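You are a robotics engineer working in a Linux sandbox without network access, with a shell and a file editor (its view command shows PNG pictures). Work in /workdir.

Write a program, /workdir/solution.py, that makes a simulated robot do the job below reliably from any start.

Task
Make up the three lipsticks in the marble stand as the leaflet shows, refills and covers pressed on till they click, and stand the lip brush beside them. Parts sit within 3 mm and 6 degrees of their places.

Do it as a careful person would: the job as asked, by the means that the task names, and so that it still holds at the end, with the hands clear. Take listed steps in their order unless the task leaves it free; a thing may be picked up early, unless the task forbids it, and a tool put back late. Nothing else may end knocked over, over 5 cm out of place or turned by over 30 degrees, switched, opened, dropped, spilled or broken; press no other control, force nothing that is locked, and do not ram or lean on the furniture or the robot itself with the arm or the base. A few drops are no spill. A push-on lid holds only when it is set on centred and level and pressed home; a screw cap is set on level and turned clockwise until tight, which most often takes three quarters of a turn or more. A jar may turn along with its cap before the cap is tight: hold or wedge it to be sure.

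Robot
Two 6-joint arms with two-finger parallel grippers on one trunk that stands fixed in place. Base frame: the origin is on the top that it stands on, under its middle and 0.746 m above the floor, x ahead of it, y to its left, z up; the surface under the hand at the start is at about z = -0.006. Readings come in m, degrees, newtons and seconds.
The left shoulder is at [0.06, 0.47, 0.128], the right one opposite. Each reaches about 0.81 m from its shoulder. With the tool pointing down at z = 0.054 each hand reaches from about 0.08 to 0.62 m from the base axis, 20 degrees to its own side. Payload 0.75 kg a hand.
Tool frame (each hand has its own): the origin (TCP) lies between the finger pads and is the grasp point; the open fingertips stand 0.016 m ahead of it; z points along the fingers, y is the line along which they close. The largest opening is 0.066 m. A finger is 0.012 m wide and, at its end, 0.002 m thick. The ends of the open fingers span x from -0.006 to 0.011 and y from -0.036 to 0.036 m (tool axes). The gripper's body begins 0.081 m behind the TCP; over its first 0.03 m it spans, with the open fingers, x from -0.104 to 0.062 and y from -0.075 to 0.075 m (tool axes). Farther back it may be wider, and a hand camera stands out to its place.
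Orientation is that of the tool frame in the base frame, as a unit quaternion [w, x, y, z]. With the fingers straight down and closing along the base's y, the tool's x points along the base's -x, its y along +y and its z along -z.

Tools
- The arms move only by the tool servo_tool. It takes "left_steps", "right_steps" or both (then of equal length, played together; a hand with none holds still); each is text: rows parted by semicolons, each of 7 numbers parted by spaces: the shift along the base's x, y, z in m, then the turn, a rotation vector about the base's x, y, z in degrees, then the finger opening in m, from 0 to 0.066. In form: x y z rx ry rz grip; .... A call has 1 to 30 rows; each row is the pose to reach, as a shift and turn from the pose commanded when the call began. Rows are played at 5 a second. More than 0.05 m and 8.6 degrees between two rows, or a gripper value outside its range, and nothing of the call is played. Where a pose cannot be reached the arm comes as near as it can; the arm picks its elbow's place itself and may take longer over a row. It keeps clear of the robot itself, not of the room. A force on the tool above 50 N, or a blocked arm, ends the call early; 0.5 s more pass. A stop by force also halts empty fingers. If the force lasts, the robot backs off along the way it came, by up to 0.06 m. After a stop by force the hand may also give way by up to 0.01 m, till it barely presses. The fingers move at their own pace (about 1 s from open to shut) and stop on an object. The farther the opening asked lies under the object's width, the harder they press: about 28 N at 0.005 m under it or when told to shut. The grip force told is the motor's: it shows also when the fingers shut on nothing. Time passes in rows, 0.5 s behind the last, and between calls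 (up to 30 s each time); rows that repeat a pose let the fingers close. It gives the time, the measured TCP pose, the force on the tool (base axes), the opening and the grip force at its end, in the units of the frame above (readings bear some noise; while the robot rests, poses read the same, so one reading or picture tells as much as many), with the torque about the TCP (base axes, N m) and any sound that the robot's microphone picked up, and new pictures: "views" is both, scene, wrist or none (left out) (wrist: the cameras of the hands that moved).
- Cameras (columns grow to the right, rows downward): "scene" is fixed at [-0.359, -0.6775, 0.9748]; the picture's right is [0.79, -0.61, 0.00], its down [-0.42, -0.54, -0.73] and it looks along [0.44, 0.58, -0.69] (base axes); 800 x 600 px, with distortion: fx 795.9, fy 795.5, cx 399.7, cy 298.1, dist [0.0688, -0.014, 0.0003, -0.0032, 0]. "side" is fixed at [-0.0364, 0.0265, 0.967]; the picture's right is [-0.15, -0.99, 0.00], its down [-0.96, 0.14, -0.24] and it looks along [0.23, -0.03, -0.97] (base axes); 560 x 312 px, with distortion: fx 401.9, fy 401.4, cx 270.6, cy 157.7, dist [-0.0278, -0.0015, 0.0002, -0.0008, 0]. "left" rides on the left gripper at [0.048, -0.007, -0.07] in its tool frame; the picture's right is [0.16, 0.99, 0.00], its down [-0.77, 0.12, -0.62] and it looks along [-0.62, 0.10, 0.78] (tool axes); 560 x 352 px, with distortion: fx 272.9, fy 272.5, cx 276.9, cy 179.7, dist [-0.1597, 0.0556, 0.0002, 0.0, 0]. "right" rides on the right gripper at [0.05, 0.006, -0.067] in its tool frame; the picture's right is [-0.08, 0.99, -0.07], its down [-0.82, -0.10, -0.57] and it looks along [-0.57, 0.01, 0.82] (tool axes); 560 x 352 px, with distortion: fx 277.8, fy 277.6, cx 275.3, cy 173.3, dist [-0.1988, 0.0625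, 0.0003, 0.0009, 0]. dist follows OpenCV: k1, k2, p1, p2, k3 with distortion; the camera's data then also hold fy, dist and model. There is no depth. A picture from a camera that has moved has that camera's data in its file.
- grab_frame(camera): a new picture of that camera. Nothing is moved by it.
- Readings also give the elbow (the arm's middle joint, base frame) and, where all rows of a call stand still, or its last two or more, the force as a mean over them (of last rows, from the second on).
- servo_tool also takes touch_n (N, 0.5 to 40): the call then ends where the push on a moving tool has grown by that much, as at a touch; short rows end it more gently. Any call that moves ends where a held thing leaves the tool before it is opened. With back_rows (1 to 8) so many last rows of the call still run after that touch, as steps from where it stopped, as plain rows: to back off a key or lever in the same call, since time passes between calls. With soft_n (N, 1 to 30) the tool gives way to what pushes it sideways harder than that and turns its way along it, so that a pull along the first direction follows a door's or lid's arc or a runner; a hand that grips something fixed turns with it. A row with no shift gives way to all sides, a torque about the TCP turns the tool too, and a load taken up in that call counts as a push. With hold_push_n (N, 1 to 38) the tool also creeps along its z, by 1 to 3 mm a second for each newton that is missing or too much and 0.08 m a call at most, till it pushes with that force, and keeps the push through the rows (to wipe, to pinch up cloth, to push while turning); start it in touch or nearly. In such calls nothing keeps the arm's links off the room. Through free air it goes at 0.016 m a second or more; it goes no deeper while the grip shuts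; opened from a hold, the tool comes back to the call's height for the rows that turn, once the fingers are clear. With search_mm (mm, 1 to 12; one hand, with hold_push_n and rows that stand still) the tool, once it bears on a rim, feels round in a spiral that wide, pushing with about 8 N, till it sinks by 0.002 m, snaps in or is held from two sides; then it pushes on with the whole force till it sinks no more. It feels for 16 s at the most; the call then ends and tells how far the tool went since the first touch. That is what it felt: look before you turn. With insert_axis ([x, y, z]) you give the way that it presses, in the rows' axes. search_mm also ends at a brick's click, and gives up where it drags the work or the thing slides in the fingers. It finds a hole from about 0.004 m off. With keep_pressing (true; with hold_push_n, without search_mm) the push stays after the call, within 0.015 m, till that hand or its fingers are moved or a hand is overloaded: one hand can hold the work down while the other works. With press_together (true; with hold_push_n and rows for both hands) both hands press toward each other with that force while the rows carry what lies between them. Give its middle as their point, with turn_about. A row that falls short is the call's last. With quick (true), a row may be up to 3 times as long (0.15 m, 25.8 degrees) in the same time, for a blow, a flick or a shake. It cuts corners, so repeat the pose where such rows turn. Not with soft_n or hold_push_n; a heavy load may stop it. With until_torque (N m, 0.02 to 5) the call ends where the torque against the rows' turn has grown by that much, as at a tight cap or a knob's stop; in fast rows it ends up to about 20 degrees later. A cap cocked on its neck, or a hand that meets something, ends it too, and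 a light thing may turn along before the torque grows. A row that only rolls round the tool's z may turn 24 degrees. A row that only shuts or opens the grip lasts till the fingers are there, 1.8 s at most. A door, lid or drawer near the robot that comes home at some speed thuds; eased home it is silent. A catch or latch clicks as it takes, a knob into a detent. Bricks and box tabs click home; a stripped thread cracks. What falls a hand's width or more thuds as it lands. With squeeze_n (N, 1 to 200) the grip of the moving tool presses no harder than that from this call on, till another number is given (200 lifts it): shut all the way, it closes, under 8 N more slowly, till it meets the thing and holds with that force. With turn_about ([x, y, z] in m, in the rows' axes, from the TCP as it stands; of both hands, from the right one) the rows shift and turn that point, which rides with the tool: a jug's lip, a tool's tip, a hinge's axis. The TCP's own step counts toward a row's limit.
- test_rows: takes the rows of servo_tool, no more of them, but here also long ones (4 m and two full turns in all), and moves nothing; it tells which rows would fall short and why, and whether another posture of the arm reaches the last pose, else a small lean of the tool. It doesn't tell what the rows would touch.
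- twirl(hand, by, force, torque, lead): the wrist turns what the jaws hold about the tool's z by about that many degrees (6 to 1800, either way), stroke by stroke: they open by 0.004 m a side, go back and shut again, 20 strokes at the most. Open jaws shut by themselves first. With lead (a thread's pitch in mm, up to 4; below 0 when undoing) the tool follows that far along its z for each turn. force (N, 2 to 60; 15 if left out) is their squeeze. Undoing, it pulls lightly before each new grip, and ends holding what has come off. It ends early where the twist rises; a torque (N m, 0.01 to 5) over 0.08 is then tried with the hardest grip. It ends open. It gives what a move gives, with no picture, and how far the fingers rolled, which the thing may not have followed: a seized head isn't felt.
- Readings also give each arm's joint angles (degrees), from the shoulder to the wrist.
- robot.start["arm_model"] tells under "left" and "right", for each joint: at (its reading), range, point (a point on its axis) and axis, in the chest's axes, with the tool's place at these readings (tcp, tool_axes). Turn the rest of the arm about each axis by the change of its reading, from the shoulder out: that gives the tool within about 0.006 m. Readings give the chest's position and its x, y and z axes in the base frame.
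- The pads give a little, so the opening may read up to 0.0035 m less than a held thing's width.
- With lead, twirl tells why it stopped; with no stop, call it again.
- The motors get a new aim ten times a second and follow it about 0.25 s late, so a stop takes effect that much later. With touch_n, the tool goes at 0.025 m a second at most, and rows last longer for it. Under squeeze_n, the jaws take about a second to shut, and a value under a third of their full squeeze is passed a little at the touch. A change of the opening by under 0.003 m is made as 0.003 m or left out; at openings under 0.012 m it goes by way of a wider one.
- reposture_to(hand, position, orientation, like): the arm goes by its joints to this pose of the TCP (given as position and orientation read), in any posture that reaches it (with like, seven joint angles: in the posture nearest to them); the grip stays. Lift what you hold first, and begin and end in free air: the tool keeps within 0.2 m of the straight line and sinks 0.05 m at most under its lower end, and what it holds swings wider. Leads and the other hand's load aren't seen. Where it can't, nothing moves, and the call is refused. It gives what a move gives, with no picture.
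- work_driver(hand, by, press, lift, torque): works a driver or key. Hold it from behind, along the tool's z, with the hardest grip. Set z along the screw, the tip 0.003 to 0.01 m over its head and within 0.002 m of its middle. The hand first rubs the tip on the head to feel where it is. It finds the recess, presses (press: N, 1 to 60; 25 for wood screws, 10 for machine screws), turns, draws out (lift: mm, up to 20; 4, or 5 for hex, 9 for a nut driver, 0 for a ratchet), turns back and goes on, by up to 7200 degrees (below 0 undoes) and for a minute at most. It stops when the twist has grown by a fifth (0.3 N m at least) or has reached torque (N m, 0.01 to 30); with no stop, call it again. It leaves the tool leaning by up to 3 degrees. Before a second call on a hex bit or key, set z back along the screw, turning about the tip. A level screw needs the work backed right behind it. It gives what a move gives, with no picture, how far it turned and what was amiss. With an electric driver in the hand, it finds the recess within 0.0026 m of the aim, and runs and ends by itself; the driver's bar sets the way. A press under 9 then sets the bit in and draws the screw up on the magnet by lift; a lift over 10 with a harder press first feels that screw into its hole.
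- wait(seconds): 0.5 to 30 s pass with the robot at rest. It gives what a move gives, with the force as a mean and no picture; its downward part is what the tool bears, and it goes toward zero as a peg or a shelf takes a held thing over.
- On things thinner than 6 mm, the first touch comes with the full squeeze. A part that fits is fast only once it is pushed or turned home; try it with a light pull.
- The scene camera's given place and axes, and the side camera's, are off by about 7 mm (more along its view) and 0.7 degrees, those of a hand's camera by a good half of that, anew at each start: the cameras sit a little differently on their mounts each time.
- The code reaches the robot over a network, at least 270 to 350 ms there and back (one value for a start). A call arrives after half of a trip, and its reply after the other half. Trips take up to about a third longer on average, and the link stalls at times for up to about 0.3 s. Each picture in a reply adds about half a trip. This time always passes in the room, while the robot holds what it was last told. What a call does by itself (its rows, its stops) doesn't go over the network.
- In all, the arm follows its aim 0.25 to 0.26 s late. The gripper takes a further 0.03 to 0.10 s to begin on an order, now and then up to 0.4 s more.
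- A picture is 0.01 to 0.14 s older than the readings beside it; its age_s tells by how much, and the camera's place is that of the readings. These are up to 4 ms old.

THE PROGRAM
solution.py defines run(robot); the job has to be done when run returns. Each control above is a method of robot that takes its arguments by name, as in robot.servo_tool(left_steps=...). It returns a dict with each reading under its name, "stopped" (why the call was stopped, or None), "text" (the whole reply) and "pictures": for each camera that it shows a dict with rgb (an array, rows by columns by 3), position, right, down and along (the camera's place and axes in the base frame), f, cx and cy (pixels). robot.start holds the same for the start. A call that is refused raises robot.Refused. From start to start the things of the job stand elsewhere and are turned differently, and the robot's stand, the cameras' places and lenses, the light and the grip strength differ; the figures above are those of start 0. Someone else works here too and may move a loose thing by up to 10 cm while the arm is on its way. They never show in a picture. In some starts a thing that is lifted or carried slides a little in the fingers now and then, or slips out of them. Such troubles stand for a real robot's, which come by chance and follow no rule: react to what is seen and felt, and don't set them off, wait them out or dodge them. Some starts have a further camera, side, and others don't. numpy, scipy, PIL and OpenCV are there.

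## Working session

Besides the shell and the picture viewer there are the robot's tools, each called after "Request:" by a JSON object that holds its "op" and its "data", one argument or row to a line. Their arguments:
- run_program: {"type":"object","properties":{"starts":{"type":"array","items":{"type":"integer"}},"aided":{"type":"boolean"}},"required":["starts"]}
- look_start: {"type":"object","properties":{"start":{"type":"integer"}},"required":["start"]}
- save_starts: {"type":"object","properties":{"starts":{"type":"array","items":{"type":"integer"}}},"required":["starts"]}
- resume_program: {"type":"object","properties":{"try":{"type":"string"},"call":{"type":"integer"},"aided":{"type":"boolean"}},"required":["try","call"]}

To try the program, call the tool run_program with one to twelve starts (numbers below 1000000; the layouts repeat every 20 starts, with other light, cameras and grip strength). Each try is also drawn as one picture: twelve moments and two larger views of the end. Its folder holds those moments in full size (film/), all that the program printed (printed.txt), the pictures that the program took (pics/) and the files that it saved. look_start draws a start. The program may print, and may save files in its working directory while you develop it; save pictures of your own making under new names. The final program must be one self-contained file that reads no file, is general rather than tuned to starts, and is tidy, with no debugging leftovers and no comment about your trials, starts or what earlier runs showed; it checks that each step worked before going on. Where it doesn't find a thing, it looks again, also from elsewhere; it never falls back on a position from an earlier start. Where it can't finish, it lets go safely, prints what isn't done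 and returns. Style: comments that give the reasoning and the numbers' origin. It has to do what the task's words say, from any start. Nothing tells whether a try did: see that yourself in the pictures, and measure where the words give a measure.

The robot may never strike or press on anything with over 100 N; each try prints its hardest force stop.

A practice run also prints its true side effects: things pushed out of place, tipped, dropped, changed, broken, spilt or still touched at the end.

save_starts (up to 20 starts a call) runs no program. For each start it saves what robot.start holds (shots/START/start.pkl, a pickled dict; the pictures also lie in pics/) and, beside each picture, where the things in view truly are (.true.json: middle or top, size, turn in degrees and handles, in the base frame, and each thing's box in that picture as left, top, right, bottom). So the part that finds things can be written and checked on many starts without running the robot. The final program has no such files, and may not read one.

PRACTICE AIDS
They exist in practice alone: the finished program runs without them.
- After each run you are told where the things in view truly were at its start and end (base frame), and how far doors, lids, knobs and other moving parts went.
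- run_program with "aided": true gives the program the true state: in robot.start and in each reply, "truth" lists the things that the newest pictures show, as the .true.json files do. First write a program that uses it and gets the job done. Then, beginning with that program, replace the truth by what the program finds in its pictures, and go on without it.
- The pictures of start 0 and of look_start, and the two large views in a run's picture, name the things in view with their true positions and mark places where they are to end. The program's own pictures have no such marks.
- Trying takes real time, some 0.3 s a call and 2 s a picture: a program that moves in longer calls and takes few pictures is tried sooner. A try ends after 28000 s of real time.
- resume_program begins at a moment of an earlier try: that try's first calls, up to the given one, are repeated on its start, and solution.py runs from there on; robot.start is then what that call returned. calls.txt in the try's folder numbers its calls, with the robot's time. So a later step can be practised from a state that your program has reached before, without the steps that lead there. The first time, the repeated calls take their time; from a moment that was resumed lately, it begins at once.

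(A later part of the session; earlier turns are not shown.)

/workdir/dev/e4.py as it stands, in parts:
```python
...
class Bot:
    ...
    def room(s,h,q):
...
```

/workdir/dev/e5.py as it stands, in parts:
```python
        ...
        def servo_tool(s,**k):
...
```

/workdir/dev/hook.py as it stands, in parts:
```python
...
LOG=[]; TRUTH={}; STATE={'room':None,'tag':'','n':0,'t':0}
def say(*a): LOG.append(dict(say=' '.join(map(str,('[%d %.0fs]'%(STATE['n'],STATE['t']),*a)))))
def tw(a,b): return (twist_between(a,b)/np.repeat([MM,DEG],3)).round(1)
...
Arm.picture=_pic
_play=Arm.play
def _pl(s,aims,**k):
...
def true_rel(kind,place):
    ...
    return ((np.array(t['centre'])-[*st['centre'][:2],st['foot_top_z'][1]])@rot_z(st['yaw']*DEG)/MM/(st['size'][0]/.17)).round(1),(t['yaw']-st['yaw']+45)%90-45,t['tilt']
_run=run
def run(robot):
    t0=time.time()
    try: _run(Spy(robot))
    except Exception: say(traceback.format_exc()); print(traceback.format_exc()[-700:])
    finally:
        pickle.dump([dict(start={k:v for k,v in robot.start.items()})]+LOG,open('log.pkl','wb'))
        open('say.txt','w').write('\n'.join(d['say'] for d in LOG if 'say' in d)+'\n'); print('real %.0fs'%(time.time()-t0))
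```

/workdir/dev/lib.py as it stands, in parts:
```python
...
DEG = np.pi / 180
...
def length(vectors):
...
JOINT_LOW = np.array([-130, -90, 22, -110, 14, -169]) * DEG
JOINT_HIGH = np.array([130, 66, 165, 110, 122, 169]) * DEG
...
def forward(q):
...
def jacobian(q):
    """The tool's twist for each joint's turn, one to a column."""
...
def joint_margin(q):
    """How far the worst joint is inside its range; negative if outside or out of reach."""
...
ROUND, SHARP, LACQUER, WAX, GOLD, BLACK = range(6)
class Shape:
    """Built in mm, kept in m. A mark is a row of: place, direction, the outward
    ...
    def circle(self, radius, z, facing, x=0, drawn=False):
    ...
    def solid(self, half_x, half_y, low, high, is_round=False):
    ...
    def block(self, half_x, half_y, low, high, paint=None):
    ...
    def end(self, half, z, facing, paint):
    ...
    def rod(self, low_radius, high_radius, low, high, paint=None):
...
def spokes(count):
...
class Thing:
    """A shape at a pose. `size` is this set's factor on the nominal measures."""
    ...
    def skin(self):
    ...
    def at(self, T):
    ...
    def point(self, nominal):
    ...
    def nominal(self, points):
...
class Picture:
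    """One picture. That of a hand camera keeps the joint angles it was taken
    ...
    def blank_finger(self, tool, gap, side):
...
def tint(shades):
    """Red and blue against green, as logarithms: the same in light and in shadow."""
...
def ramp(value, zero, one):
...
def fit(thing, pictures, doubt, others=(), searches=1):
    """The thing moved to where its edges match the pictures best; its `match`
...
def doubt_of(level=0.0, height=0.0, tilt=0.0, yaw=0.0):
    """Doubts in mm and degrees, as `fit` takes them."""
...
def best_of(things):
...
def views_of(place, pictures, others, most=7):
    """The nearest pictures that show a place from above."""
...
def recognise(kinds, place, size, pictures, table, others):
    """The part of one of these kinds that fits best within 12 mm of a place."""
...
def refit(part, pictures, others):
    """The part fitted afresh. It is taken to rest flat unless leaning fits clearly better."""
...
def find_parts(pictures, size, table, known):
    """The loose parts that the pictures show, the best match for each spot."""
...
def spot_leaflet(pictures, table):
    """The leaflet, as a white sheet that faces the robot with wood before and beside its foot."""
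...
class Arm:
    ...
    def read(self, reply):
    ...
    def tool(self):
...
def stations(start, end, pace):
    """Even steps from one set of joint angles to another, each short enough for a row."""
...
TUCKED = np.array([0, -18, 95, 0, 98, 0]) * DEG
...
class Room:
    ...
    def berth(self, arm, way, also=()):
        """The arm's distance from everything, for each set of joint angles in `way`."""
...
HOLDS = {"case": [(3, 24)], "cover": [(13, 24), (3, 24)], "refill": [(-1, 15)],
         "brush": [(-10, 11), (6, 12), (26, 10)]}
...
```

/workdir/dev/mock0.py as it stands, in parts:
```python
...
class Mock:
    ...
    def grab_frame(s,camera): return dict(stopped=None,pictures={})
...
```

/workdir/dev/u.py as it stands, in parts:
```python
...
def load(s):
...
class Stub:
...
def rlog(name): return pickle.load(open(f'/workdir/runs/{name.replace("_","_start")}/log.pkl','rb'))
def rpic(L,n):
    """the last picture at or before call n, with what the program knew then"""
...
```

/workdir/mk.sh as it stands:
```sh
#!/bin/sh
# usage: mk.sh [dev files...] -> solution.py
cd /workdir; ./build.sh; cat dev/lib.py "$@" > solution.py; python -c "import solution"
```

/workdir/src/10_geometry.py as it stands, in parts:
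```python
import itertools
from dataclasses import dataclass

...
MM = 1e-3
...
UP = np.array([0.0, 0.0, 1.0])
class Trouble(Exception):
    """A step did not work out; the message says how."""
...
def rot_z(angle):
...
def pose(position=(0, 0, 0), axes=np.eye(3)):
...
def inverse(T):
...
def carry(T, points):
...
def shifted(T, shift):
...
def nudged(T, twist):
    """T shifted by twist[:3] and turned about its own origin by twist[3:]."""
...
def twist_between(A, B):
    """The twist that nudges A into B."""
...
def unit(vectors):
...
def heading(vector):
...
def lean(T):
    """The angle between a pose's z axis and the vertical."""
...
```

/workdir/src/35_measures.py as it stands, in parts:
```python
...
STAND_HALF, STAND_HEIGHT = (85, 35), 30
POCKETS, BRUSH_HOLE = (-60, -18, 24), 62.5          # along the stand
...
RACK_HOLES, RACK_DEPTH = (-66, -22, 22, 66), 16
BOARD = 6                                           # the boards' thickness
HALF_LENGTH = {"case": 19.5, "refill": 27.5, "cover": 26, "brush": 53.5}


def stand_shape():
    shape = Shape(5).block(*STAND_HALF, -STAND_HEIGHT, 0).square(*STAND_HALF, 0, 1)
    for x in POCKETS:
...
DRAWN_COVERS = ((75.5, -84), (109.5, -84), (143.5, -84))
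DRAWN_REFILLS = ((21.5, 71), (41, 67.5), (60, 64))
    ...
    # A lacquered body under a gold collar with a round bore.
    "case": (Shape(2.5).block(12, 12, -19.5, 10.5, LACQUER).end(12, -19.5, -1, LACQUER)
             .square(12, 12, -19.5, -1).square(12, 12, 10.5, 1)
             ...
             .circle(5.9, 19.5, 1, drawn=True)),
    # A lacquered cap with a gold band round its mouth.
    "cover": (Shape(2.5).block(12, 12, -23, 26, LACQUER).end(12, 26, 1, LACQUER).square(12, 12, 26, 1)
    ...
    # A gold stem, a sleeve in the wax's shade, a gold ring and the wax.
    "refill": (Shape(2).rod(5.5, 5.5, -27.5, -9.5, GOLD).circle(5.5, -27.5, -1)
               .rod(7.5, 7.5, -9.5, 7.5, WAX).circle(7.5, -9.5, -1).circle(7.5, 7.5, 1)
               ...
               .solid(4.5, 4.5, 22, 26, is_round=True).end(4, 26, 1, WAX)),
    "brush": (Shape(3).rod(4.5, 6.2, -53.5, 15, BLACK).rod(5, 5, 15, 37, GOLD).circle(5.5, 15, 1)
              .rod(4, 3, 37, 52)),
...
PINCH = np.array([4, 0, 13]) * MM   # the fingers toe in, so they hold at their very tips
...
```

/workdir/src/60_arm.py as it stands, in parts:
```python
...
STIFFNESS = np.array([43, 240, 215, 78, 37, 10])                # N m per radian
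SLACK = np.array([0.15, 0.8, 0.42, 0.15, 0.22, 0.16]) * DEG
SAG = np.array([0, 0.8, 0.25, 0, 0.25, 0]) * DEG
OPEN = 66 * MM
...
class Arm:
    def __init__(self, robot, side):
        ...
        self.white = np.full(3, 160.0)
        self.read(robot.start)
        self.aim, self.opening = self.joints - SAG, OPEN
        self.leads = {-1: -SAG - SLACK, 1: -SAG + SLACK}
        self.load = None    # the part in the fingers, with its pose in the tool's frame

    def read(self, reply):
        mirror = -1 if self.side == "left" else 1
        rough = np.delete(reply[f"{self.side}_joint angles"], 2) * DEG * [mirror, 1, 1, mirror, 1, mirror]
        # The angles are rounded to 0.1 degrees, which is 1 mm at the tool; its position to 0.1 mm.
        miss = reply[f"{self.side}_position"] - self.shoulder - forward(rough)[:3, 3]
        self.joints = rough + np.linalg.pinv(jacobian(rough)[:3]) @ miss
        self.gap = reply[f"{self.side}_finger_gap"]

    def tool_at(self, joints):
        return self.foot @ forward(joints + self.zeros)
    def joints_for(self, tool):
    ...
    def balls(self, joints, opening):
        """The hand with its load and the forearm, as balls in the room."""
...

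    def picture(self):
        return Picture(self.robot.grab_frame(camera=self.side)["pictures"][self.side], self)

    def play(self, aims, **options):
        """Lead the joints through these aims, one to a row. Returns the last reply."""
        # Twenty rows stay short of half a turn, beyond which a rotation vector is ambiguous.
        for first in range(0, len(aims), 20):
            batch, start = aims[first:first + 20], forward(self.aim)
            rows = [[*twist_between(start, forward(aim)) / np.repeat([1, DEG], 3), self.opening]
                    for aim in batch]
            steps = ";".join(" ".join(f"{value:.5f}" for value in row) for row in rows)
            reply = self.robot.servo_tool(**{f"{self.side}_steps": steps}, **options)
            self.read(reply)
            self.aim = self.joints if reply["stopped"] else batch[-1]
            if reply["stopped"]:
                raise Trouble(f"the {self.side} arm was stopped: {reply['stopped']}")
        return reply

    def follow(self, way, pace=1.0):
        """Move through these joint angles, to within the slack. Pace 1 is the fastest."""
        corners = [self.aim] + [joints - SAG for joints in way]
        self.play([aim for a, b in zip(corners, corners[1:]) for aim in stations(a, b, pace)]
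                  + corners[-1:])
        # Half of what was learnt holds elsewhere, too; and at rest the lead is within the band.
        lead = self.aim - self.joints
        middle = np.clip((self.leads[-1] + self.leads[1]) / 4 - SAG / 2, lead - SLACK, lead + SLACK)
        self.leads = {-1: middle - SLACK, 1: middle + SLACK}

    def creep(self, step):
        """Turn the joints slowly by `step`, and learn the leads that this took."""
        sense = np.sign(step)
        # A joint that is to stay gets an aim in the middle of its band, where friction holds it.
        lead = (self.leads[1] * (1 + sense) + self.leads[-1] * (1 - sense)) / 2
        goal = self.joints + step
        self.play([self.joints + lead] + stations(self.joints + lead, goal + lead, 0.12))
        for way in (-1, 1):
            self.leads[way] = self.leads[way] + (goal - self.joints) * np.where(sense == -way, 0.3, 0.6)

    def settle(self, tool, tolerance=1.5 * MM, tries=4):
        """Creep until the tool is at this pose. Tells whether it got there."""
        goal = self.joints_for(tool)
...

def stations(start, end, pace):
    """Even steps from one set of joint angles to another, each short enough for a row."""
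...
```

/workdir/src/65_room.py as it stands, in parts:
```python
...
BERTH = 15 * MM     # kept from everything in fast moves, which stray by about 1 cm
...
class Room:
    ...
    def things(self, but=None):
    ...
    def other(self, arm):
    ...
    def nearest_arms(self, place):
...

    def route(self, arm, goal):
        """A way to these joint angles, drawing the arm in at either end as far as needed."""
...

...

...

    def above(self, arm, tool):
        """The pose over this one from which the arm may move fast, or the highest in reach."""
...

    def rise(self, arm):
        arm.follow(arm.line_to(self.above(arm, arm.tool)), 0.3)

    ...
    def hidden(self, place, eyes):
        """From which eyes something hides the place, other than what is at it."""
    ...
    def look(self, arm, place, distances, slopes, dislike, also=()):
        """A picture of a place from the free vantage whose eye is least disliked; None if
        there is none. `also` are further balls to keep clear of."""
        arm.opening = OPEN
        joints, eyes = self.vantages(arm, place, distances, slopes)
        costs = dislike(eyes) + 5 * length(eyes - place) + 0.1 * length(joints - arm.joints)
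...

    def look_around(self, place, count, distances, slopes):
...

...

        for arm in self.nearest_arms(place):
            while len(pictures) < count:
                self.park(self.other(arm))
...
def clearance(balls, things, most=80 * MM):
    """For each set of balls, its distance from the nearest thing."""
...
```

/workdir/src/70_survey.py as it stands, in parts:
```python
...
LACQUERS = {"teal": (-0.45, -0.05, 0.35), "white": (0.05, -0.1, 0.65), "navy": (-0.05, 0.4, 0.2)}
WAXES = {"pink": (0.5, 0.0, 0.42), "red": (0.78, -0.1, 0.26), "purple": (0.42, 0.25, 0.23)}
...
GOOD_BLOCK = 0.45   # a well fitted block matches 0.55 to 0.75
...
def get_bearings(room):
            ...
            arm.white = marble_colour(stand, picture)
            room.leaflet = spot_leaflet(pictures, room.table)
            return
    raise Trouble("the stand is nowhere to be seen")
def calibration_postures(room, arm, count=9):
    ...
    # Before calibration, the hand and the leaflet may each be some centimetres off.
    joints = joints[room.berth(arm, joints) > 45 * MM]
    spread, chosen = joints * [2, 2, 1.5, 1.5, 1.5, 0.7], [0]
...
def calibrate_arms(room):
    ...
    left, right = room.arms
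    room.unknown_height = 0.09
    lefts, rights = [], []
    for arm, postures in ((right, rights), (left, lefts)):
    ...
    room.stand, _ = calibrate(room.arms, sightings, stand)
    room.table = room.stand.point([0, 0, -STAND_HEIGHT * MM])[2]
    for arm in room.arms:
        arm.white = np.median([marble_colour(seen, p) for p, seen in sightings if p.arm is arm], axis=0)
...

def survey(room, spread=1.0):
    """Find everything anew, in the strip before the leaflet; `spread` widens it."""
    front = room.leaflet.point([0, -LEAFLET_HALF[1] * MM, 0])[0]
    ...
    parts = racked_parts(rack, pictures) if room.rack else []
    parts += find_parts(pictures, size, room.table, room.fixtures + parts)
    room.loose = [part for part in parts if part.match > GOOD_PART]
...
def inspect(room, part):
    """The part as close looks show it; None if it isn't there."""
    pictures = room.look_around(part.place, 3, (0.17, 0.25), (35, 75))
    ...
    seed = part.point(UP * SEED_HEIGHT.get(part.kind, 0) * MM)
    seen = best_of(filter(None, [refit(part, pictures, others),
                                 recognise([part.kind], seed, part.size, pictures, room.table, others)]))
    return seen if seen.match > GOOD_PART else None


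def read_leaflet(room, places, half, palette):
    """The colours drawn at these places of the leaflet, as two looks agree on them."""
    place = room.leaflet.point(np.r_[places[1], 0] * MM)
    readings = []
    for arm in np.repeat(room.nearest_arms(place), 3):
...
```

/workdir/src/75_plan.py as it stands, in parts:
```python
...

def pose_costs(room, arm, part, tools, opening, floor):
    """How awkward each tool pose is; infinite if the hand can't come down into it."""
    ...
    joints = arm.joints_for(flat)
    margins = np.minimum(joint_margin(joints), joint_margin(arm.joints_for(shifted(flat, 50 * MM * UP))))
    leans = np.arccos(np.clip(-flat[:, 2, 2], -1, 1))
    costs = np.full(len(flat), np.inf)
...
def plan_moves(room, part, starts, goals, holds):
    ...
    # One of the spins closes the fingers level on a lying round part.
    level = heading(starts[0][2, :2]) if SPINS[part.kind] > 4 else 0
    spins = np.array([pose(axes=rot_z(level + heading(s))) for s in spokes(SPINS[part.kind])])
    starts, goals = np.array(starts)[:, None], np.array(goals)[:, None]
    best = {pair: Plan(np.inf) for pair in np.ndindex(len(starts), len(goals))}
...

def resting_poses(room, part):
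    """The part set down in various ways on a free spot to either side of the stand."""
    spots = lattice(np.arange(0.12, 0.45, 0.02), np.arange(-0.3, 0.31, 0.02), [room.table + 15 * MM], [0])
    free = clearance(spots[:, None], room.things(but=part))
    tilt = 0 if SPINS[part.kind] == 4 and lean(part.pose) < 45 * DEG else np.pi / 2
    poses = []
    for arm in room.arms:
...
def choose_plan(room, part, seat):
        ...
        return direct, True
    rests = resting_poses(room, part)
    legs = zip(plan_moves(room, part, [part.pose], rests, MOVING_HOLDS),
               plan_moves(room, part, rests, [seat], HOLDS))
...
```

```bash
cd /workdir/dev; export OMP_NUM_THREADS=1 OPENBLAS_NUM_THREADS=1; cat > t30.py <<'E'
from u import *
from lib import *
import sys
for r in sys.argv[1:]:
  L=rlog(r)
  for h in ('left','right'):
    C=[d for d in L if d.get('side')==h and 'aim' in d and d['name']=='servo_tool']; rows=[]; g=0
    for a,b in zip(C,C[1:]):
        if 'follow' in b['stack']: g+=1
        if 'creep' in b['stack'] and length(np.array(b['reply'][h+'_force']))<5: rows.append((g,b['aim']-b['joints'],b['joints']-a['joints']))
    if len(rows)<15: continue
    o=f'{r} {h} {len(rows)}'
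    for j in range(6):
        R=[(g,l[j]/DEG,np.sign(m[j])) for g,l,m in rows if abs(m[j])>.15*DEG]; G=sorted({x[0] for x in R})
        A=np.array([[x[2]]+[x[0]==g for g in G] for x in R],float); y=np.array([x[1] for x in R]); c=np.linalg.lstsq(A,y,rcond=None)[0]
        o+=' | w%.2f c%.2f±%.2f n%.2f'%(c[0],c[1:].mean(),c[1:].std(),(A@c-y).std())
    print(o)
E
python t30.py 009_5 009_9 009_13
python - <<'E'
from u import *
from lib import *
L=rlog('009_5'); p=rpic(L,196); room=Room(Stub(L[0]['start'])); room.table=p.d['table']; room.unknown_height=.052
room.stand=p.stand; room.leaflet=[t for t in p.things if t.kind=='leaflet'][0]; room.loose=[t for t in p.things if t.kind in HOLDS]
for a in room.arms:
    a.zeros,a.mount,a.foot,*_=[d for d in L if 'cal' in d and d['side']==a.side][-1]['cal']; a.read([d for d in L if d.get('name')=='servo_tool'][-1]['reply']); a.opening=a.gap; print(a.joints/DEG,a.tool[:3,3])
a=room.arms[1]
for f in (0,.55,1):
    c=[a.joints,a.joints+(TUCKED-a.joints)*[0,f,f,f,f,0],TUCKED]; print((room.berth(a,[a.joints]+[q for x,y in zip(c,c[1:]) for q in stations(x,y,1)])*1e3).round())
E
```

```text
009_5 left 18 | w0.10 c0.02±0.01 n0.00 | w0.84 c-0.91±0.13 n0.15 | w0.29 c-0.28±0.11 n0.27 | w-0.08 c-0.06±0.21 n0.10 | w0.15 c-0.27±0.09 n0.18 | w0.18 c0.10±0.12 n0.05
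009_9 left 37 | w0.11 c-0.03±0.07 n0.01 | w0.75 c-1.25±0.17 n0.10 | w0.44 c-0.27±0.17 n0.18 | w0.10 c0.13±0.23 n0.08 | w0.15 c-0.14±0.23 n0.18 | w0.08 c-0.08±0.20 n0.17
009_13 left 44 | w0.10 c0.03±0.04 n0.02 | w0.73 c-0.82±0.20 n0.23 | w0.27 c-0.47±0.24 n0.22 | w0.12 c-0.07±0.15 n0.10 | w0.12 c-0.14±0.21 n0.20 | w0.12 c0.04±0.17 n0.14
[-70.1967  34.8187  65.7138   4.7006  79.2027  38.1   ] [ 0.2524 -0.0099  0.085 ]
[ 51.3496 -14.8801 147.1351  86.9107  22.1178 -96.3   ] [ 0.2166 -0.1608  0.1057]
[40. 40. 44. 33. 25. 18. 16. 19. 28. 41. 55. 70. 80. 80. 80. 80. 80. 80. 80. 80. 80. 80. 80. 80.]
[ 40.  44.  29.   9.  -7. -15. -16. -13. -10.  -1.   3.  17.  36.  57.  75.  80.  80.  80.  80.  80.  80.  80.  80.  80.  80.  80.  80.  80.  80.  80.]
[ 40.  43.  25.   4. -12. -14. -12. -12.  -4.   8.  19.  34.  52.  73.  80.  80.  80.  80.  80.  80.  80.  80.  80.  80.  80.  80.  80.  80.  80.  80.  80.  80.  80.  80.]
```

```bash
cd /workdir && python - <<'E'
p='src/35_measures.py'; s=open(p).read()
a=s.index('    "case": (Shape'); b=s.index('    # A lacquered cap')
s=s[:a]+'''    "case": (Shape(2.5).block(11.8, 11.8, -19.5, 10.7, LACQUER).end(11.8, -19.5, -1, LACQUER)
             .square(11.8, 11.8, -19.5, -1).square(11.8, 11.8, 10.7, 1)
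             .block(9, 9, 10.7, 19.5, GOLD).square(9, 9, 10.7, 0).square(9, 9, 19.5, 1)
             .circle(7.3, 19.5, 1, drawn=True)),
'''+s[b:]
a=s.index('    "refill": (Shape'); b=s.index('    "brush": (Shape')
s=s[:a]+'''    "refill": (Shape(2).rod(5.8, 5.8, -27.5, -10.3, GOLD).circle(5.8, -27.5, -1)
               .rod(7.4, 7.4, -10.3, 7.5, WAX).circle(7.4, -10.3, -1)
               .solid(7.4, 7.4, 7.5, 9.4, is_round=True).circle(7.4, 7.5, 0).circle(7.4, 9.4, 1)
               .circle(5.9, 9.4, 0).rod(5.9, 5.9, 9.4, 21, WAX)
               .solid(4.5, 4.5, 21, 26, is_round=True).end(4, 26, 1, WAX)),
'''+s[b:]
s=s.replace('''"brush": 53.5}
''','''"brush": 53.5}
# A seated part's middle above the stand's top, and how far it has gone past the rim that takes it.
SEAT_HEIGHT = {"case": 3.5, "refill": 33.3, "cover": 40, "brush": 29.5}
SEAT_DEPTH = {"case": 16, "refill": 17.2, "cover": 9, "brush": 24}
''')
open(p,'w').write(s)

p='src/60_arm.py'; s=open(p).read()
s=s.replace("[0.15, 0.8, 0.42, 0.15, 0.22, 0.16]","[0.11, 0.77, 0.35, 0.11, 0.15, 0.12]")
a=s.index('        self.read(robot.start)'); b=s.index('    def read')
s=s[:a]+'''        self.load = None        # the part in the fingers, with its pose in the tool's frame
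        self.load_gap = 0.0
        self.clicked = False
        self.read(robot.start)
        self.aim, self.opening = self.joints - SAG, OPEN
        self.bias = -SAG        # the lead at which a joint's friction bears nothing

'''+s[b:]
s=s.replace('''_finger_gap"]
''','''_finger_gap"]
        self.clicked |= any(sound in str(reply.get("heard")) for sound in ("click", "snap"))
''')
a=s.index('    def picture'); b=s.index('def stations')
s=s[:a]+'''    def picture(self):
        return Picture(self.robot.grab_frame(camera=self.side)["pictures"][self.side], self)

    def send(self, aims, **options):
        """One call that leads the joints through these aims. Returns why it was stopped, if it was."""
        start = forward(self.aim)
        rows = [[*twist_between(start, forward(aim)) / np.repeat([1, DEG], 3), self.opening] for aim in aims]
        steps = ";".join(" ".join(f"{value:.5f}" for value in row) for row in rows)
        try:
            reply = self.robot.servo_tool(**{f"{self.side}_steps": steps}, **options)
        except self.robot.Refused as refusal:
            raise Trouble(f"a move was refused: {refusal}") from refusal
        self.read(reply)
        self.aim = aims[-1]
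        if reply["stopped"]:
            self.aim, self.bias = self.joints, -SAG
        # The pads give by 1 mm or so; more than that, and the fingers have lost their hold.
        if self.load and self.gap < self.load_gap - 5 * MM:
            lost, self.load = self.load, None
            raise Trouble(f"the {lost} slipped out of the fingers")
        return reply["stopped"]

    def play(self, aims):
        # Twenty rows stay short of half a turn, beyond which a rotation vector is ambiguous.
        for first in range(0, len(aims), 20):
            stopped = self.send(aims[first:first + 20])
            if stopped:
                raise Trouble(stopped)

    def follow(self, way, pace=1.0):
        """Move through these joint angles, to within the slack. Pace 1 is the fastest."""
        corners = [self.aim] + [joints - SAG for joints in way]
        self.play([aim for a, b in zip(corners, corners[1:]) for aim in stations(a, b, pace)]
                  + corners[-1:])
        # The pose commanded at the start isn't told; where the arm comes to rest reveals it by and by.
        self.aim = self.aim + 0.08 * (self.joints - SAG - self.aim)
        lead = self.aim - self.joints
        self.bias = np.clip((self.bias - SAG) / 2, lead - SLACK, lead + SLACK)

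    def creep(self, tool):
        """One slow move toward a pose. Returns what each joint is still short of it."""
        goal = self.joints_for(tool)
        if joint_margin(goal) < -5 * DEG:
            raise Trouble(f"the {self.side} arm is at the end of its reach")
        step = goal - self.joints
        # A joint that is as good as there gets no lead beyond the bias: friction holds it.
        aim = goal + self.bias + SLACK * np.sign(step) * (abs(step) > 0.07 * DEG)
        relaxed = self.joints + self.bias
        self.play(stations(self.aim, relaxed, 0.5) + stations(relaxed, aim, 0.12))
        return goal - self.joints

    def settle(self, tool, tolerance=1.5 * MM):
        """Creep through free air until the tool is at this pose. Each move ends
        some 0.6 mm off by chance, so a few tries are all that is of use."""
        for _ in range(4):
            short = self.creep(tool)
            self.bias = self.bias + 0.4 * np.clip(short, -0.7 * DEG, 0.7 * DEG)
            if length(self.tool[:3, 3] - tool[:3, 3]) < tolerance:
                return

    def press(self, force):
        """Bear straight down with this force (N). Aiming lower instead would also
        push sideways, since the joints differ in stiffness."""
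        wrench = -force * np.r_[UP, np.cross(self.tool[:3, :3] @ PINCH, UP)]
        lead = jacobian(self.joints + self.zeros).T @ wrench / STIFFNESS
        self.play(stations(self.aim, self.joints + self.bias + lead, 0.15))

    def search(self):
        """Feel round on a rim for the hole, with a light push."""
        self.send([self.aim] * 2, search_mm=3, hold_push_n=5, insert_axis=[0, 0, -1])

    def set_fingers(self, opening):
        self.opening = min(opening, OPEN)
        self.play([self.aim] * 2)

    def line_to(self, tool):
        """Joint angles along the straight way to a pose, as far as the arm reaches."""
        twist = twist_between(self.tool, tool)
        shares = np.linspace(0, 1, int(length(twist[:3]) / (15 * MM)) + 2)[1:]
        way = (self.joints_for(nudged(self.tool, twist * share)) for share in shares)
        return list(itertools.takewhile(lambda joints: joint_margin(joints) > -3 * DEG, way))


'''+s[b:]
open(p,'w').write(s)

p='src/65_room.py'; s=open(p).read()
a=s.index('    def route'); b=s.index('    def above')
s=s[:a]+'''    def shortfall(self, arm, corners):
        """By how much a way through these joint angles passes too close to something."""
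        way = [arm.joints] + [q for a, b in zip([arm.joints, *corners], corners) for q in stations(a, b, 0.6)]
        berths = self.berth(arm, way)
        tips = np.array([forward(joints)[:3, 3] for joints in way])
        # Where an end of the way lies close to something, the way has to draw off from there.
        needed = [berths[end] - 3 * MM + 0.1 * length(tips - tips[end]) for end in (0, -1)]
        return (np.minimum(BERTH, np.minimum(*needed)) - berths).max()

    def route(self, arm, goal, detours=0, leeway=0.0):
        """A free way to these joint angles, or None: with the arm drawn in at either
        end as far as needed, else by one of so many random detours."""
        def drawn_in(joints, share):
            return joints + (TUCKED - joints) * [0, share, share, share, share, 0]

        ways = [[drawn_in(arm.joints, first), drawn_in(goal, last), goal]
                for first, last in sorted(itertools.product((0, 0.25, 0.55, 1), repeat=2), key=sum)]
        for share in self.chance.uniform(0, 1, detours):
            via = arm.joints + (goal - arm.joints) * share + self.chance.normal(0, 20 * DEG, 6)
            ways.append([np.clip(via, JOINT_LOW, JOINT_HIGH), goal])
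        return next((way for way in ways if self.shortfall(arm, way) < leeway), None)

    def travel(self, arm, goal):
        way = self.route(arm, goal, 40) or self.route(arm, goal, 100, BERTH / 2)
        if way is None:
            raise Trouble(f"the {arm.side} arm finds no free way")
        arm.follow(way, 0.6 if arm.load else 1)

    def park(self, arm):
        if abs(arm.joints - TUCKED)[:5].max() > 5 * DEG:
            self.travel(arm, TUCKED)

'''+s[b:]
s=s.replace('''    def rise(self''','''    def come_down(self, arm, tool):
        self.travel(arm, arm.joints_for(self.above(arm, tool)))
        arm.follow(arm.line_to(tool), 0.35)

    def rise(self''')
s=s.replace('''        arm.opening = OPEN
        joints, eyes''','''        if not arm.load:
            arm.opening = OPEN
        joints, eyes''')
s=s.replace('''        for arm in self.nearest_arms(place):
            while''','''        for arm in sorted(self.nearest_arms(place), key=lambda arm: arm.load is not None):
            while''')
open(p,'w').write(s)

p='src/75_plan.py'; s=open(p).read()
s=s.replace('''    margins = np.minimum(joint_margin(joints), joint_margin(arm.joints_for(shifted(flat, 50 * MM * UP))))
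''','''    raised = shifted(flat, (HALF_LENGTH[part.kind] + 35) * MM * UP)
    margins = np.minimum(joint_margin(joints), joint_margin(arm.joints_for(raised)))
''')
s=s.replace('''    level = heading(starts[0][2, :2]) if SPINS[part.kind] > 4 else 0
    spins = np.array([pose(axes=rot_z(level + heading(s))) for s in spokes(SPINS[part.kind])])
''','''    spins = spins_of(part, heading(starts[0][2, :2]) if SPINS[part.kind] > 4 else 0)
''').replace('''def pose_costs''','''def spins_of(part, first=0.0):
    return np.array([pose(axes=rot_z(first + heading(spoke))) for spoke in spokes(SPINS[part.kind])])


def pose_costs''')
s=s.replace('''def resting_poses(room, part):
    """The part set down in various ways on a free spot to either side of the stand."""''','''def resting_poses(room, part, tilt):
    """The part at this tilt, turned various ways, on a free spot to either side of the stand."""''')
s=s.replace('''    tilt = 0 if SPINS[part.kind] == 4 and lean(part.pose) < 45 * DEG else np.pi / 2
''','')
s=s.replace('''    rests = resting_poses(room, part)
''','''    stands = SPINS[part.kind] == 4 and lean(part.pose) < 45 * DEG
    rests = resting_poses(room, part, 0 if stands else np.pi / 2)
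''')
s+='''

def best_goal(room, arm, goals):
    """Of these poses for the part in the hand, the one that suits the present grip best, or None."""
    poses = (np.array(goals)[:, None] @ spins_of(arm.load)).reshape(-1, 4, 4)
    costs = pose_costs(room, arm, arm.load, poses @ inverse(arm.load.pose), arm.gap + 2 * RELEASE, room.table)
    return poses[costs.argmin()] if costs.min() < np.inf else None
'''
open(p,'w').write(s)

p='src/70_survey.py'; s=open(p).read()
s=s.replace('''def survey(room, spread=1.0):
    """Find everything anew, in the strip before the leaflet; `spread` widens it."""''','''def survey(room, spread=1.0, seats=()):
    """Find everything anew, in the strip before the leaflet; `spread` widens it.
    `seats` are parts as they would sit in the stand: a lost one may have dropped in."""''')
s=s.replace('''    parts += find_parts(''','''    sitting = [fit(seat, views_of(seat.place, pictures, ()), doubt_of(1, 3, 4, 2), room.fixtures) for seat in seats]
    parts += [part for part in sitting if part.match > GOOD_BLOCK]
    parts += find_parts(''')
s=s.replace('''    seen = best_of(filter(None, [refit(part, pictures, others),
                                 recognise([part.kind], seed, part.size, pictures, room.table, others)]))
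    return seen if seen.match > GOOD_PART else None
''','''    seen = best_of(filter(None, [refit(part, pictures, others),
                                 recognise([part.kind], seed, part.size, pictures, room.table, others)]))
    room.loose.remove(part)
    if seen.match < GOOD_PART:
        return None
    seen.colour = part.colour
    room.loose.append(seen)
    return seen
''').replace('''"""The part as close looks show it; None if it isn't there."""''','''"""Replace a loose part by what close looks show of it; None if it isn't there."""''')
s=s.replace('''    room.table = room.stand.point([0, 0, -STAND_HEIGHT * MM])[2]
''','''    room.table = room.stand.point([0, 0, -STAND_HEIGHT * MM])[2]
''').replace('''    room.unknown_height = 0.09
''','').replace("> 45 * MM]","> 30 * MM]").replace('''            room.leaflet = spot_leaflet(pictures, room.table)
''','''            # It is taken to be a little nearer than it looks, to be safe.
            leaflet = spot_leaflet(pictures, room.table)
            room.leaflet = leaflet.at(shifted(leaflet.pose, [-10 * MM, 0, 0]))
            room.unknown_height = 2 * HALF_LENGTH["brush"] * MM
''')
open(p,'w').write(s)

p='dev/hook.py'; s=open(p).read()
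a=s.index('_play=Arm.play'); b=s.index('_init=')
s=s[:a]+'''_send=Arm.send
def _pl(s,aims,**k):
    n=STATE['n']
    try: return _send(s,aims,**k)
    finally:
        if STATE['n']>n: [d for d in LOG[-4:] if 'n' in d][-1].update(side=s.side,aim=s.aim,joints=s.joints,tool=s.tool,load=s.load and s.load.pose)
Arm.send=_pl
'''+s[b:]
s=s.replace('_run=run\n','''def f1(v): return '['+' '.join('%.1f'%x for x in v)+']'
def tr(kind,place):
    t=true_rel(kind,place); return '' if t is None else 'true %s y%d t%d'%(f1(t[0]),t[1],t[2])
def wrap(name,after=None,before=None,owner=None):
    f=getattr(owner,name) if owner else globals()[name]
    def g(*a,**k):
        b=before(*a,**k) if before else None; r=f(*a,**k)
        if after: after(r,b,*a,**k)
        return r
    if owner: setattr(owner,name,g)
    else: globals()[name]=g
_print=print
def print(*a): say('PRINT',*a); _print(*a)
def _off(arm):
    seat=STATE.get('seat')
    if seat is None or not arm.load: return ''
    tip=-UP*HALF_LENGTH[arm.load.kind]*MM; return f1((arm.held.point(tip)-arm.load.at(seat).point(tip))/MM)+'F%.0f'%STATE['last'].get(arm.side+'_force',[0,0,0])[2]
wrap('calibrate_arms',lambda r,b,room:say('cal',r,'%.3f'%room.stand.size))
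wrap('survey',lambda r,b,room,*a,**k:say('SURVEY stand %.2f leaf %.2f rack %.2f'%(room.stand.match,room.leaflet.match,room.rack.match if room.rack else 0),*['%s %.2f'%(p.kind[:2],p.match) for p in room.loose]))
wrap('read_leaflet',lambda r,*a:say('leaflet',r))
wrap('inspect',lambda r,b,room,p:say('inspect',p,f1(p.place/MM),r and '%.2f %s lean %.0f (%.2f %.2f %.2f)'%(r.match,f1(tw(p.pose,r.pose)[:3]),lean(r.pose)/DEG,*tint(r.shade),r.shade[1])))
wrap('choose_plan',lambda r,b,room,p,seat:say('PLAN',p,'direct' if r[1] else 'MOVE',r[0].arm.side,'c%.1f'%r[0].cost,'lean %.0f %.0f w%.0f'%(180-lean(p.pose@r[0].grip)/DEG,np.sign(r[0].grip[2,0])*(180-lean(r[0].goal@r[0].grip)/DEG),r[0].width/MM)))
wrap('last_look',lambda r,b,room,arm,p:say(' look %.2f'%r.match,f1(tw(p.pose,r.pose))))
wrap('pick_up',lambda r,b,room,p,plan:say(' gap %.1f of %.1f'%(plan.arm.gap/MM,plan.width/MM)))
wrap('gauge',lambda r,b,room,arm,*a,**k:say(' gauge %.2f'%r.match,f1(tw(b.pose,arm.held.pose)),'rel',f1(room.stand.nominal(arm.held.place)/MM),'t%.0f'%(lean(arm.held.pose)/DEG),tr(b.kind,b.place)),lambda room,arm,*a,**k:arm.held)
def _s0(arm,seat): STATE['seat']=seat; STATE['trace']=[_off(arm)]
def _s1(r,b,arm,seat): say(' sink',r,*STATE['trace']); STATE['trace']=[]
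wrap('sink',_s1,_s0); wrap('press_home',_s1,_s0)
for _n,_t in (('creep',''),('search','S'),('press','P')): wrap(_n,lambda r,b,arm,*a,_t=_t:STATE.setdefault('trace',[]).append(_t+_off(arm)),owner=Arm)
wrap('check_seated',lambda r,b,room,arm,p:say(' DONE',r,tr(p.kind,p.place),'stand',f1(tw(b.pose,room.stand.pose)[[0,1,5]])),lambda room,*a:room.stand)
_run=run
''').replace("print(traceback.format_exc()[-700:])","_print(traceback.format_exc()[-500:])").replace("print('real","_print('real").replace("[-9:-1]","[-14:-1]")
open(p,'w').write(s)
E
cat > src/80_handling.py <<'E'


# ---------------------------------------------------------------------------
# Picking a part up and putting it down
# ---------------------------------------------------------------------------

def clear_height(part, tool):
    """How far the hand has to rise from this pose for its fingertips to clear the part."""
    return part.skin[:, 2].max() - carry(tool, PINCH)[2] + 10 * MM


def last_look(room, arm, part):
    """The part as the hand sees it just before it takes hold."""
    seen = fit(part, [arm.picture()], doubt_of(1.5, 0, 0, 3), room.things(but=part))
    if seen.match < 0.5 * part.match or length(seen.place - part.place) > 5 * MM:
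        raise Trouble(f"the {part} is no longer where it was")
    return seen


def pick_up(room, part, plan):
    arm = plan.arm
    room.park(room.other(arm))
    arm.opening = plan.opening
    # From 35 mm up, the camera has the part in sight however the hand leans.
    over = max(35 * MM, clear_height(part, part.pose @ plan.grip))
    room.come_down(arm, shifted(part.pose @ plan.grip, over * UP))
    seen = last_look(room, arm, part)
    grasp = seen.pose @ plan.grip
    arm.settle(shifted(grasp, (over - 10 * MM) * UP), 2 * MM)
    arm.settle(grasp)
    arm.set_fingers(0)
    # The gap reads up to 3.5 mm under a held thing's width.
    if not -4.5 * MM < arm.gap - plan.width < 3.5 * MM:
        raise Trouble(f"the fingers missed the {part}")
    # Closing centres the part between the fingers and squares it to them.
    meant = inverse(plan.grip)
    off = twist_between(meant, inverse(arm.tool) @ seen.pose) * [1, 0, 1, 0, 1, 0]
    arm.load, arm.load_gap = part.at(nudged(meant, off)), arm.gap
    room.loose.remove(part)
    arm.creep(shifted(grasp, (RACK_DEPTH + 6) * MM * UP))
    room.rise(arm)


def let_go(room, arm):
    """Open the fingers and draw them up off the part. Returns the part as it was left."""
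    part, arm.load = arm.held, None
    arm.press(0)
    wide = arm.gap + 16 * MM
    roomy = clearance(arm.balls(arm.joints, wide), room.things()) > 2 * MM
    arm.set_fingers(wide if roomy else arm.gap + MM + 2 * RELEASE)
    arm.creep(shifted(arm.tool, clear_height(part, arm.tool) * UP))
    return part


def lay_down(room, arm, goal):
    """Leave the held part on the table at this pose. On a board, the arm gives way by its height."""
    tool = goal @ inverse(arm.load.pose)
    room.come_down(arm, shifted(tool, 25 * MM * UP))
    arm.settle(shifted(tool, (BOARD + 3) * MM * UP), 2 * MM)
    arm.creep(tool)
    room.loose.append(let_go(room, arm))
    room.rise(arm)
    return room.loose[-1]
E
cat > src/85_inserting.py <<'E'


# ---------------------------------------------------------------------------
# Setting a part in. The fits are about half a millimetre wide, so the other
# hand's camera watches from the side, and the last of the way is felt.
# ---------------------------------------------------------------------------

CLICKS = ("refill", "cover")
PRESSES = (8, 14, 20, 26, 32)   # N; a push fit takes up to about 28


def tool_over(arm, seat, height):
    return shifted(seat, height * UP) @ inverse(arm.load.pose)


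def height_over(arm, seat):
    return arm.held.place[2] - seat[2, 3]


def post_watcher(room, arm, seat, depth):
    """Aim the other hand's camera at the rim, across this hand's view and past its fingers."""
    rim = arm.load.at(seat).point(-HALF_LENGTH[arm.load.kind] * MM * UP) + depth * UP
    place = rim + 15 * MM * UP
    tool = tool_over(arm, seat, depth)
    own_view = unit(carry(tool, arm.mount[:3, 3]) - place)
    hand = arm.balls(arm.joints_for(tool), arm.gap)
    hand = hand[hand[:, 3] > 0]

    def dislike(eyes):
        sights, offsets = unit(eyes - place), hand[:, :3] - place
        passes = np.sqrt(abs(length(offsets) ** 2 - np.maximum(sights @ offsets.T, 0) ** 2)) - hand[:, 3]
        return (3 * (sights @ own_view) ** 2 + 3 * room.hidden(rim + 3 * MM * UP, eyes)
                + 4 * ramp(passes.min(1), 12 * MM, 2 * MM))

    sweep = [arm.balls(joints, arm.gap) for joints in arm.line_to(tool_over(arm, seat, 0))]
    picture = room.look(room.other(arm), place, (0.17, 0.32), (15, 55), dislike, sweep)
    if picture is None:
        raise Trouble("the other hand finds no place to watch from")
    return picture


def anchor(room, picture, others):
    """Correct a picture's pose by the stand in it, so that it measures against the stand.
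    Tells whether the stand is where it was taken to be."""
    seen = fit(room.stand, [picture], doubt_of(1.5, 1, 0.3, 0.7), room.built + others)
    there = seen.match > GOOD_PART and length(seen.place - room.stand.place) < 6 * MM
    if there:
        picture.camera = room.stand.pose @ inverse(seen.pose) @ picture.camera
    return there


def gauge(room, arm):
    """Measure with both cameras how the part sits in the fingers."""
    held = arm.held
    pictures = own, side = arm.picture(), room.other(arm).picture()
    side.blank_finger(arm.tool, arm.gap, np.sign(carry(inverse(arm.tool), side.eye)[1]))
    anchor(room, own, [held])
    if not anchor(room, side, [held]):
        raise Trouble("the stand has moved")
    square = SPINS[held.kind] == 4
    seen = fit(held, pictures, doubt_of(0.8, 0.8, 1.2, square), room.fixtures)
    slid = fit(held, pictures, doubt_of(3, 3, 6, 3 * square), room.fixtures, searches=2)
    if slid.match > seen.match + 0.03:
        seen = slid
    if seen.match < GOOD_PART:
        raise Trouble(f"the {held} can't be made out in the fingers")
    arm.load = held.at(inverse(arm.tool) @ seen.pose)
    return seen


def sink(arm, seat):
    """Lower the part into its seat in steps of 4 mm, which press with a few newtons
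    where it catches; then it is searched in. Tells whether it got there."""
    stalls = 0
    while stalls < 3 and not arm.clicked and height_over(arm, seat) > (3 if stalls else 1) * MM:
        before = height_over(arm, seat)
        if stalls == 2:
            arm.search()
        else:
            arm.creep(tool_over(arm, seat, max(before - 4 * MM, -MM)))
        stalls = stalls + 1 if before - height_over(arm, seat) < MM else 0
    return arm.clicked or height_over(arm, seat) < 3 * MM


def press_home(arm, seat):
    """Press ever harder until it clicks, or the fingers slide down the part."""
    for force in PRESSES:
        if arm.clicked or height_over(arm, seat) < -4 * MM:
            break
        arm.press(force)
    return arm.clicked


def check_seated(room, arm, part):
    """Look with both cameras whether the part sits at its pose, and where the stand now is."""
    pictures = [arm.picture(), room.other(arm).picture()]
    stand, before = fit(room.stand, pictures, doubt_of(2, 0, 0, 1), room.built + [part]), room.stand
    room.stand = stand
    part = part.at(stand.pose @ inverse(before.pose) @ part.pose)
    return sits_right(part, pictures, room.fixtures)


def sits_right(part, pictures, others):
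    """Whether the pictures show the part within the task's 3 mm and 6 degrees of this pose."""
    seen = best_of(fit(part, pictures, doubt_of(0.5, 0.7, 1, 1) * wider, others) for wider in (1, 3))
    off = twist_between(part.pose, seen.pose)
    return seen.match > GOOD_PART and length(off[:3]) < 3 * MM and length(off[3:5]) < 6 * DEG


def set_in(room, arm, seat):
    """Bring the held part to its seat, press it home if it clicks, and leave it there."""
    part = arm.load.at(seat)
    seated = part.at(inverse(room.stand.pose) @ seat)
    depth = SEAT_DEPTH[part.kind] * part.size * MM
    # A cover has to come down over the refill first.
    tops = [t.skin[:, 2].max() for t in room.built if length((t.place - part.place)[:2]) < 10 * MM]
    start = max([depth, *(tops - part.skin[:, 2].min())]) + 10 * MM
    room.park(room.other(arm))
    room.travel(arm, arm.joints_for(room.above(arm, tool_over(arm, seat, start))))
    if not anchor(room, post_watcher(room, arm, seat, depth), [arm.held]):
        raise Trouble("the stand has moved")
    arm.follow(arm.line_to(tool_over(arm, seat, start + 8 * MM)), 0.3)
    gauge(room, arm)
    arm.clicked = False
    for height in np.arange(start - 3 * MM, depth + 10 * MM, -15 * MM):
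        arm.settle(tool_over(arm, seat, height))
    for _ in range(4):
        arm.settle(tool_over(arm, seat, depth + 6 * MM))
        gauge(room, arm)
        arm.settle(tool_over(arm, seat, depth + 2.5 * MM), MM)
        if sink(arm, seat):
            break
    else:
        raise Trouble(f"the {part} does not go in")
    fast = part.kind in CLICKS and press_home(arm, seat)
    if fast:
        room.seated.append(seated)
    let_go(room, arm)
    room.rise(arm)
    sits = check_seated(room, arm, part)
    if not fast:
        if part.kind in CLICKS or not sits:
            raise Trouble(f"the {part} is not home")
        room.seated.append(seated)
    room.park(room.other(arm))
E
cat > src/90_job.py <<'E'


# ---------------------------------------------------------------------------
# The job
# ---------------------------------------------------------------------------

ATTEMPTS = 7    # at each of the leaflet's steps


def install(room, part, seat):
    """Bring a loose part to its seat, which is given in the stand's frame."""
    for _ in range(3):
        plan, direct = choose_plan(room, part, room.stand.pose @ seat)
        pick_up(room, part, plan)
        if direct:
            return set_in(room, plan.arm, plan.goal)
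        laid = lay_down(room, plan.arm, plan.goal)
        part = inspect(room, laid)
        if part is None:
            raise Trouble(f"the {laid} did not stay where it was laid")
    raise Trouble(f"the {part} can't be turned upright")


def name_parts(room, kind, colours):
    """The loose parts of a kind by their colours, after a close look at each."""
    seen = [inspect(room, part) for part in room.loose[:] if part.kind == kind]
    parts = sorted(filter(None, seen), key=lambda part: -part.match)[:len(colours)]
    if len(parts) < len(colours):
        raise Trouble(f"a {kind} is not to be seen")
    names = colours_of([part.shade for part in parts], {name: PALETTES[kind][name] for name in colours})
    for part, name in zip(parts, names):
        part.colour = name
    return dict(zip(names, parts))


def back_off(room):
    """After trouble: get the hands up and away, keeping hold of what they still hold."""
    for arm in sorted(room.arms, key=lambda arm: arm.tool[2, 3]):
        with suppress(Trouble):
            arm.press(0)
        with suppress(Trouble):
            if not arm.load:
                arm.set_fingers(max(arm.opening, arm.gap + 8 * MM))
            room.rise(arm)
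    # Either arm may be in the other's way at first.
    for arm in 2 * room.arms:
        with suppress(Trouble):
            room.park(arm)


def put_away(room, arm):
    """Leave the held part on a free spot of the table, lying if the grip allows."""
    for tilt in (np.pi / 2, 0):
        goal = best_goal(room, arm, resting_poses(room, arm.load, tilt))
        if goal is not None:
            room.park(room.other(arm))
            return lay_down(room, arm, goal)
    raise Trouble(f"there is no place for the {arm.load}")


def do_step(room, kind, seats):
    """Set in the parts of one kind; `seats` has a pose in the stand's frame for each colour."""
    def open_seats():
        done = [part.colour for part in room.seated if part.kind == kind]
        return {colour: seat for colour, seat in seats.items() if colour not in done}

    for attempt in range(ATTEMPTS):
        try:
            if attempt:
                # Every other search reaches farther out.
                survey(room, 1.0 if attempt % 2 else 1.35,
                       [Thing(kind, room.stand.pose @ seat, room.stand.size) for seat in open_seats().values()])
            for arm in room.arms:
                if arm.load:
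                    goal = best_goal(room, arm, [room.stand.pose @ seats[arm.load.colour]])
                    # Every third time, a part that keeps failing gets a fresh grip.
                    if goal is None or attempt % 3 == 0:
                        put_away(room, arm)
                    else:
                        set_in(room, arm, goal)
            # The order changes, in case one part is in another's way.
            colours = list(np.roll(list(open_seats()), attempt))
            parts = name_parts(room, kind, colours)
            for colour in colours:
                install(room, parts[colour], seats[colour])
        except Trouble as trouble:
            print(f"Trying again: {trouble}.")
            back_off(room)
        if not open_seats():
            return
    raise Trouble(f"{ATTEMPTS} attempts at the {kind}s were not enough")


def prepare(room):
    """Calibrate the arms and find the things."""
    for _ in range(3):
        get_bearings(room)
        if calibrate_arms(room):
            return survey(room)
    raise Trouble("the arms can't be calibrated on the stand")


def run(robot):
    room = Room(robot)
    counts = {"case": 3, "refill": 3, "cover": 3, "brush": 1}
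    try:
        prepare(room)
        lacquers = read_leaflet(room, DRAWN_COVERS, 5, LACQUERS)
        waxes = read_leaflet(room, DRAWN_REFILLS, 8, WAXES)
        # The leaflet's order. It lists colours from the far end of the stand to the brush's.
        for kind, colours, places in (("case", lacquers, POCKETS), ("refill", waxes, POCKETS),
                                      ("cover", lacquers, POCKETS), ("brush", ["black"], [BRUSH_HOLE])):
            do_step(room, kind, {colour: pose(np.array([x, 0, SEAT_HEIGHT[kind]]) * room.stand.size * MM)
                                 for colour, x in zip(colours, places)})
    except Trouble as trouble:
        print(f"Giving up: {trouble}.")
        for arm in room.arms:
            if arm.load:
                with suppress(Trouble):
                    put_away(room, arm)
    back_off(room)
    for kind, count in counts.items():
        missing = count - sum(part.kind == kind for part in room.seated)
        if missing:
            print(f"Not done: {missing} {kind}(s) not in place.")
E
sed -i 's/^from dataclasses/from contextlib import suppress\nfrom dataclasses/' src/10_geometry.py
cat > say.sh <<'E'
#!/bin/sh
# usage: say.sh RUN_START [grep pattern]
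f=/workdir/runs/$(echo $1 | sed 's/_/_start/')/say.txt; echo "== $1"; grep -E "${2:-.}" $f | sed -E 's/^\[([0-9]+) [0-9]+s\]/\1/; s/; the commanded pose is now the measured one//' | cut -c1-${3:-330}
E
chmod +x say.sh; ./mk.sh dev/hook.py
```

```text
(no output)
```

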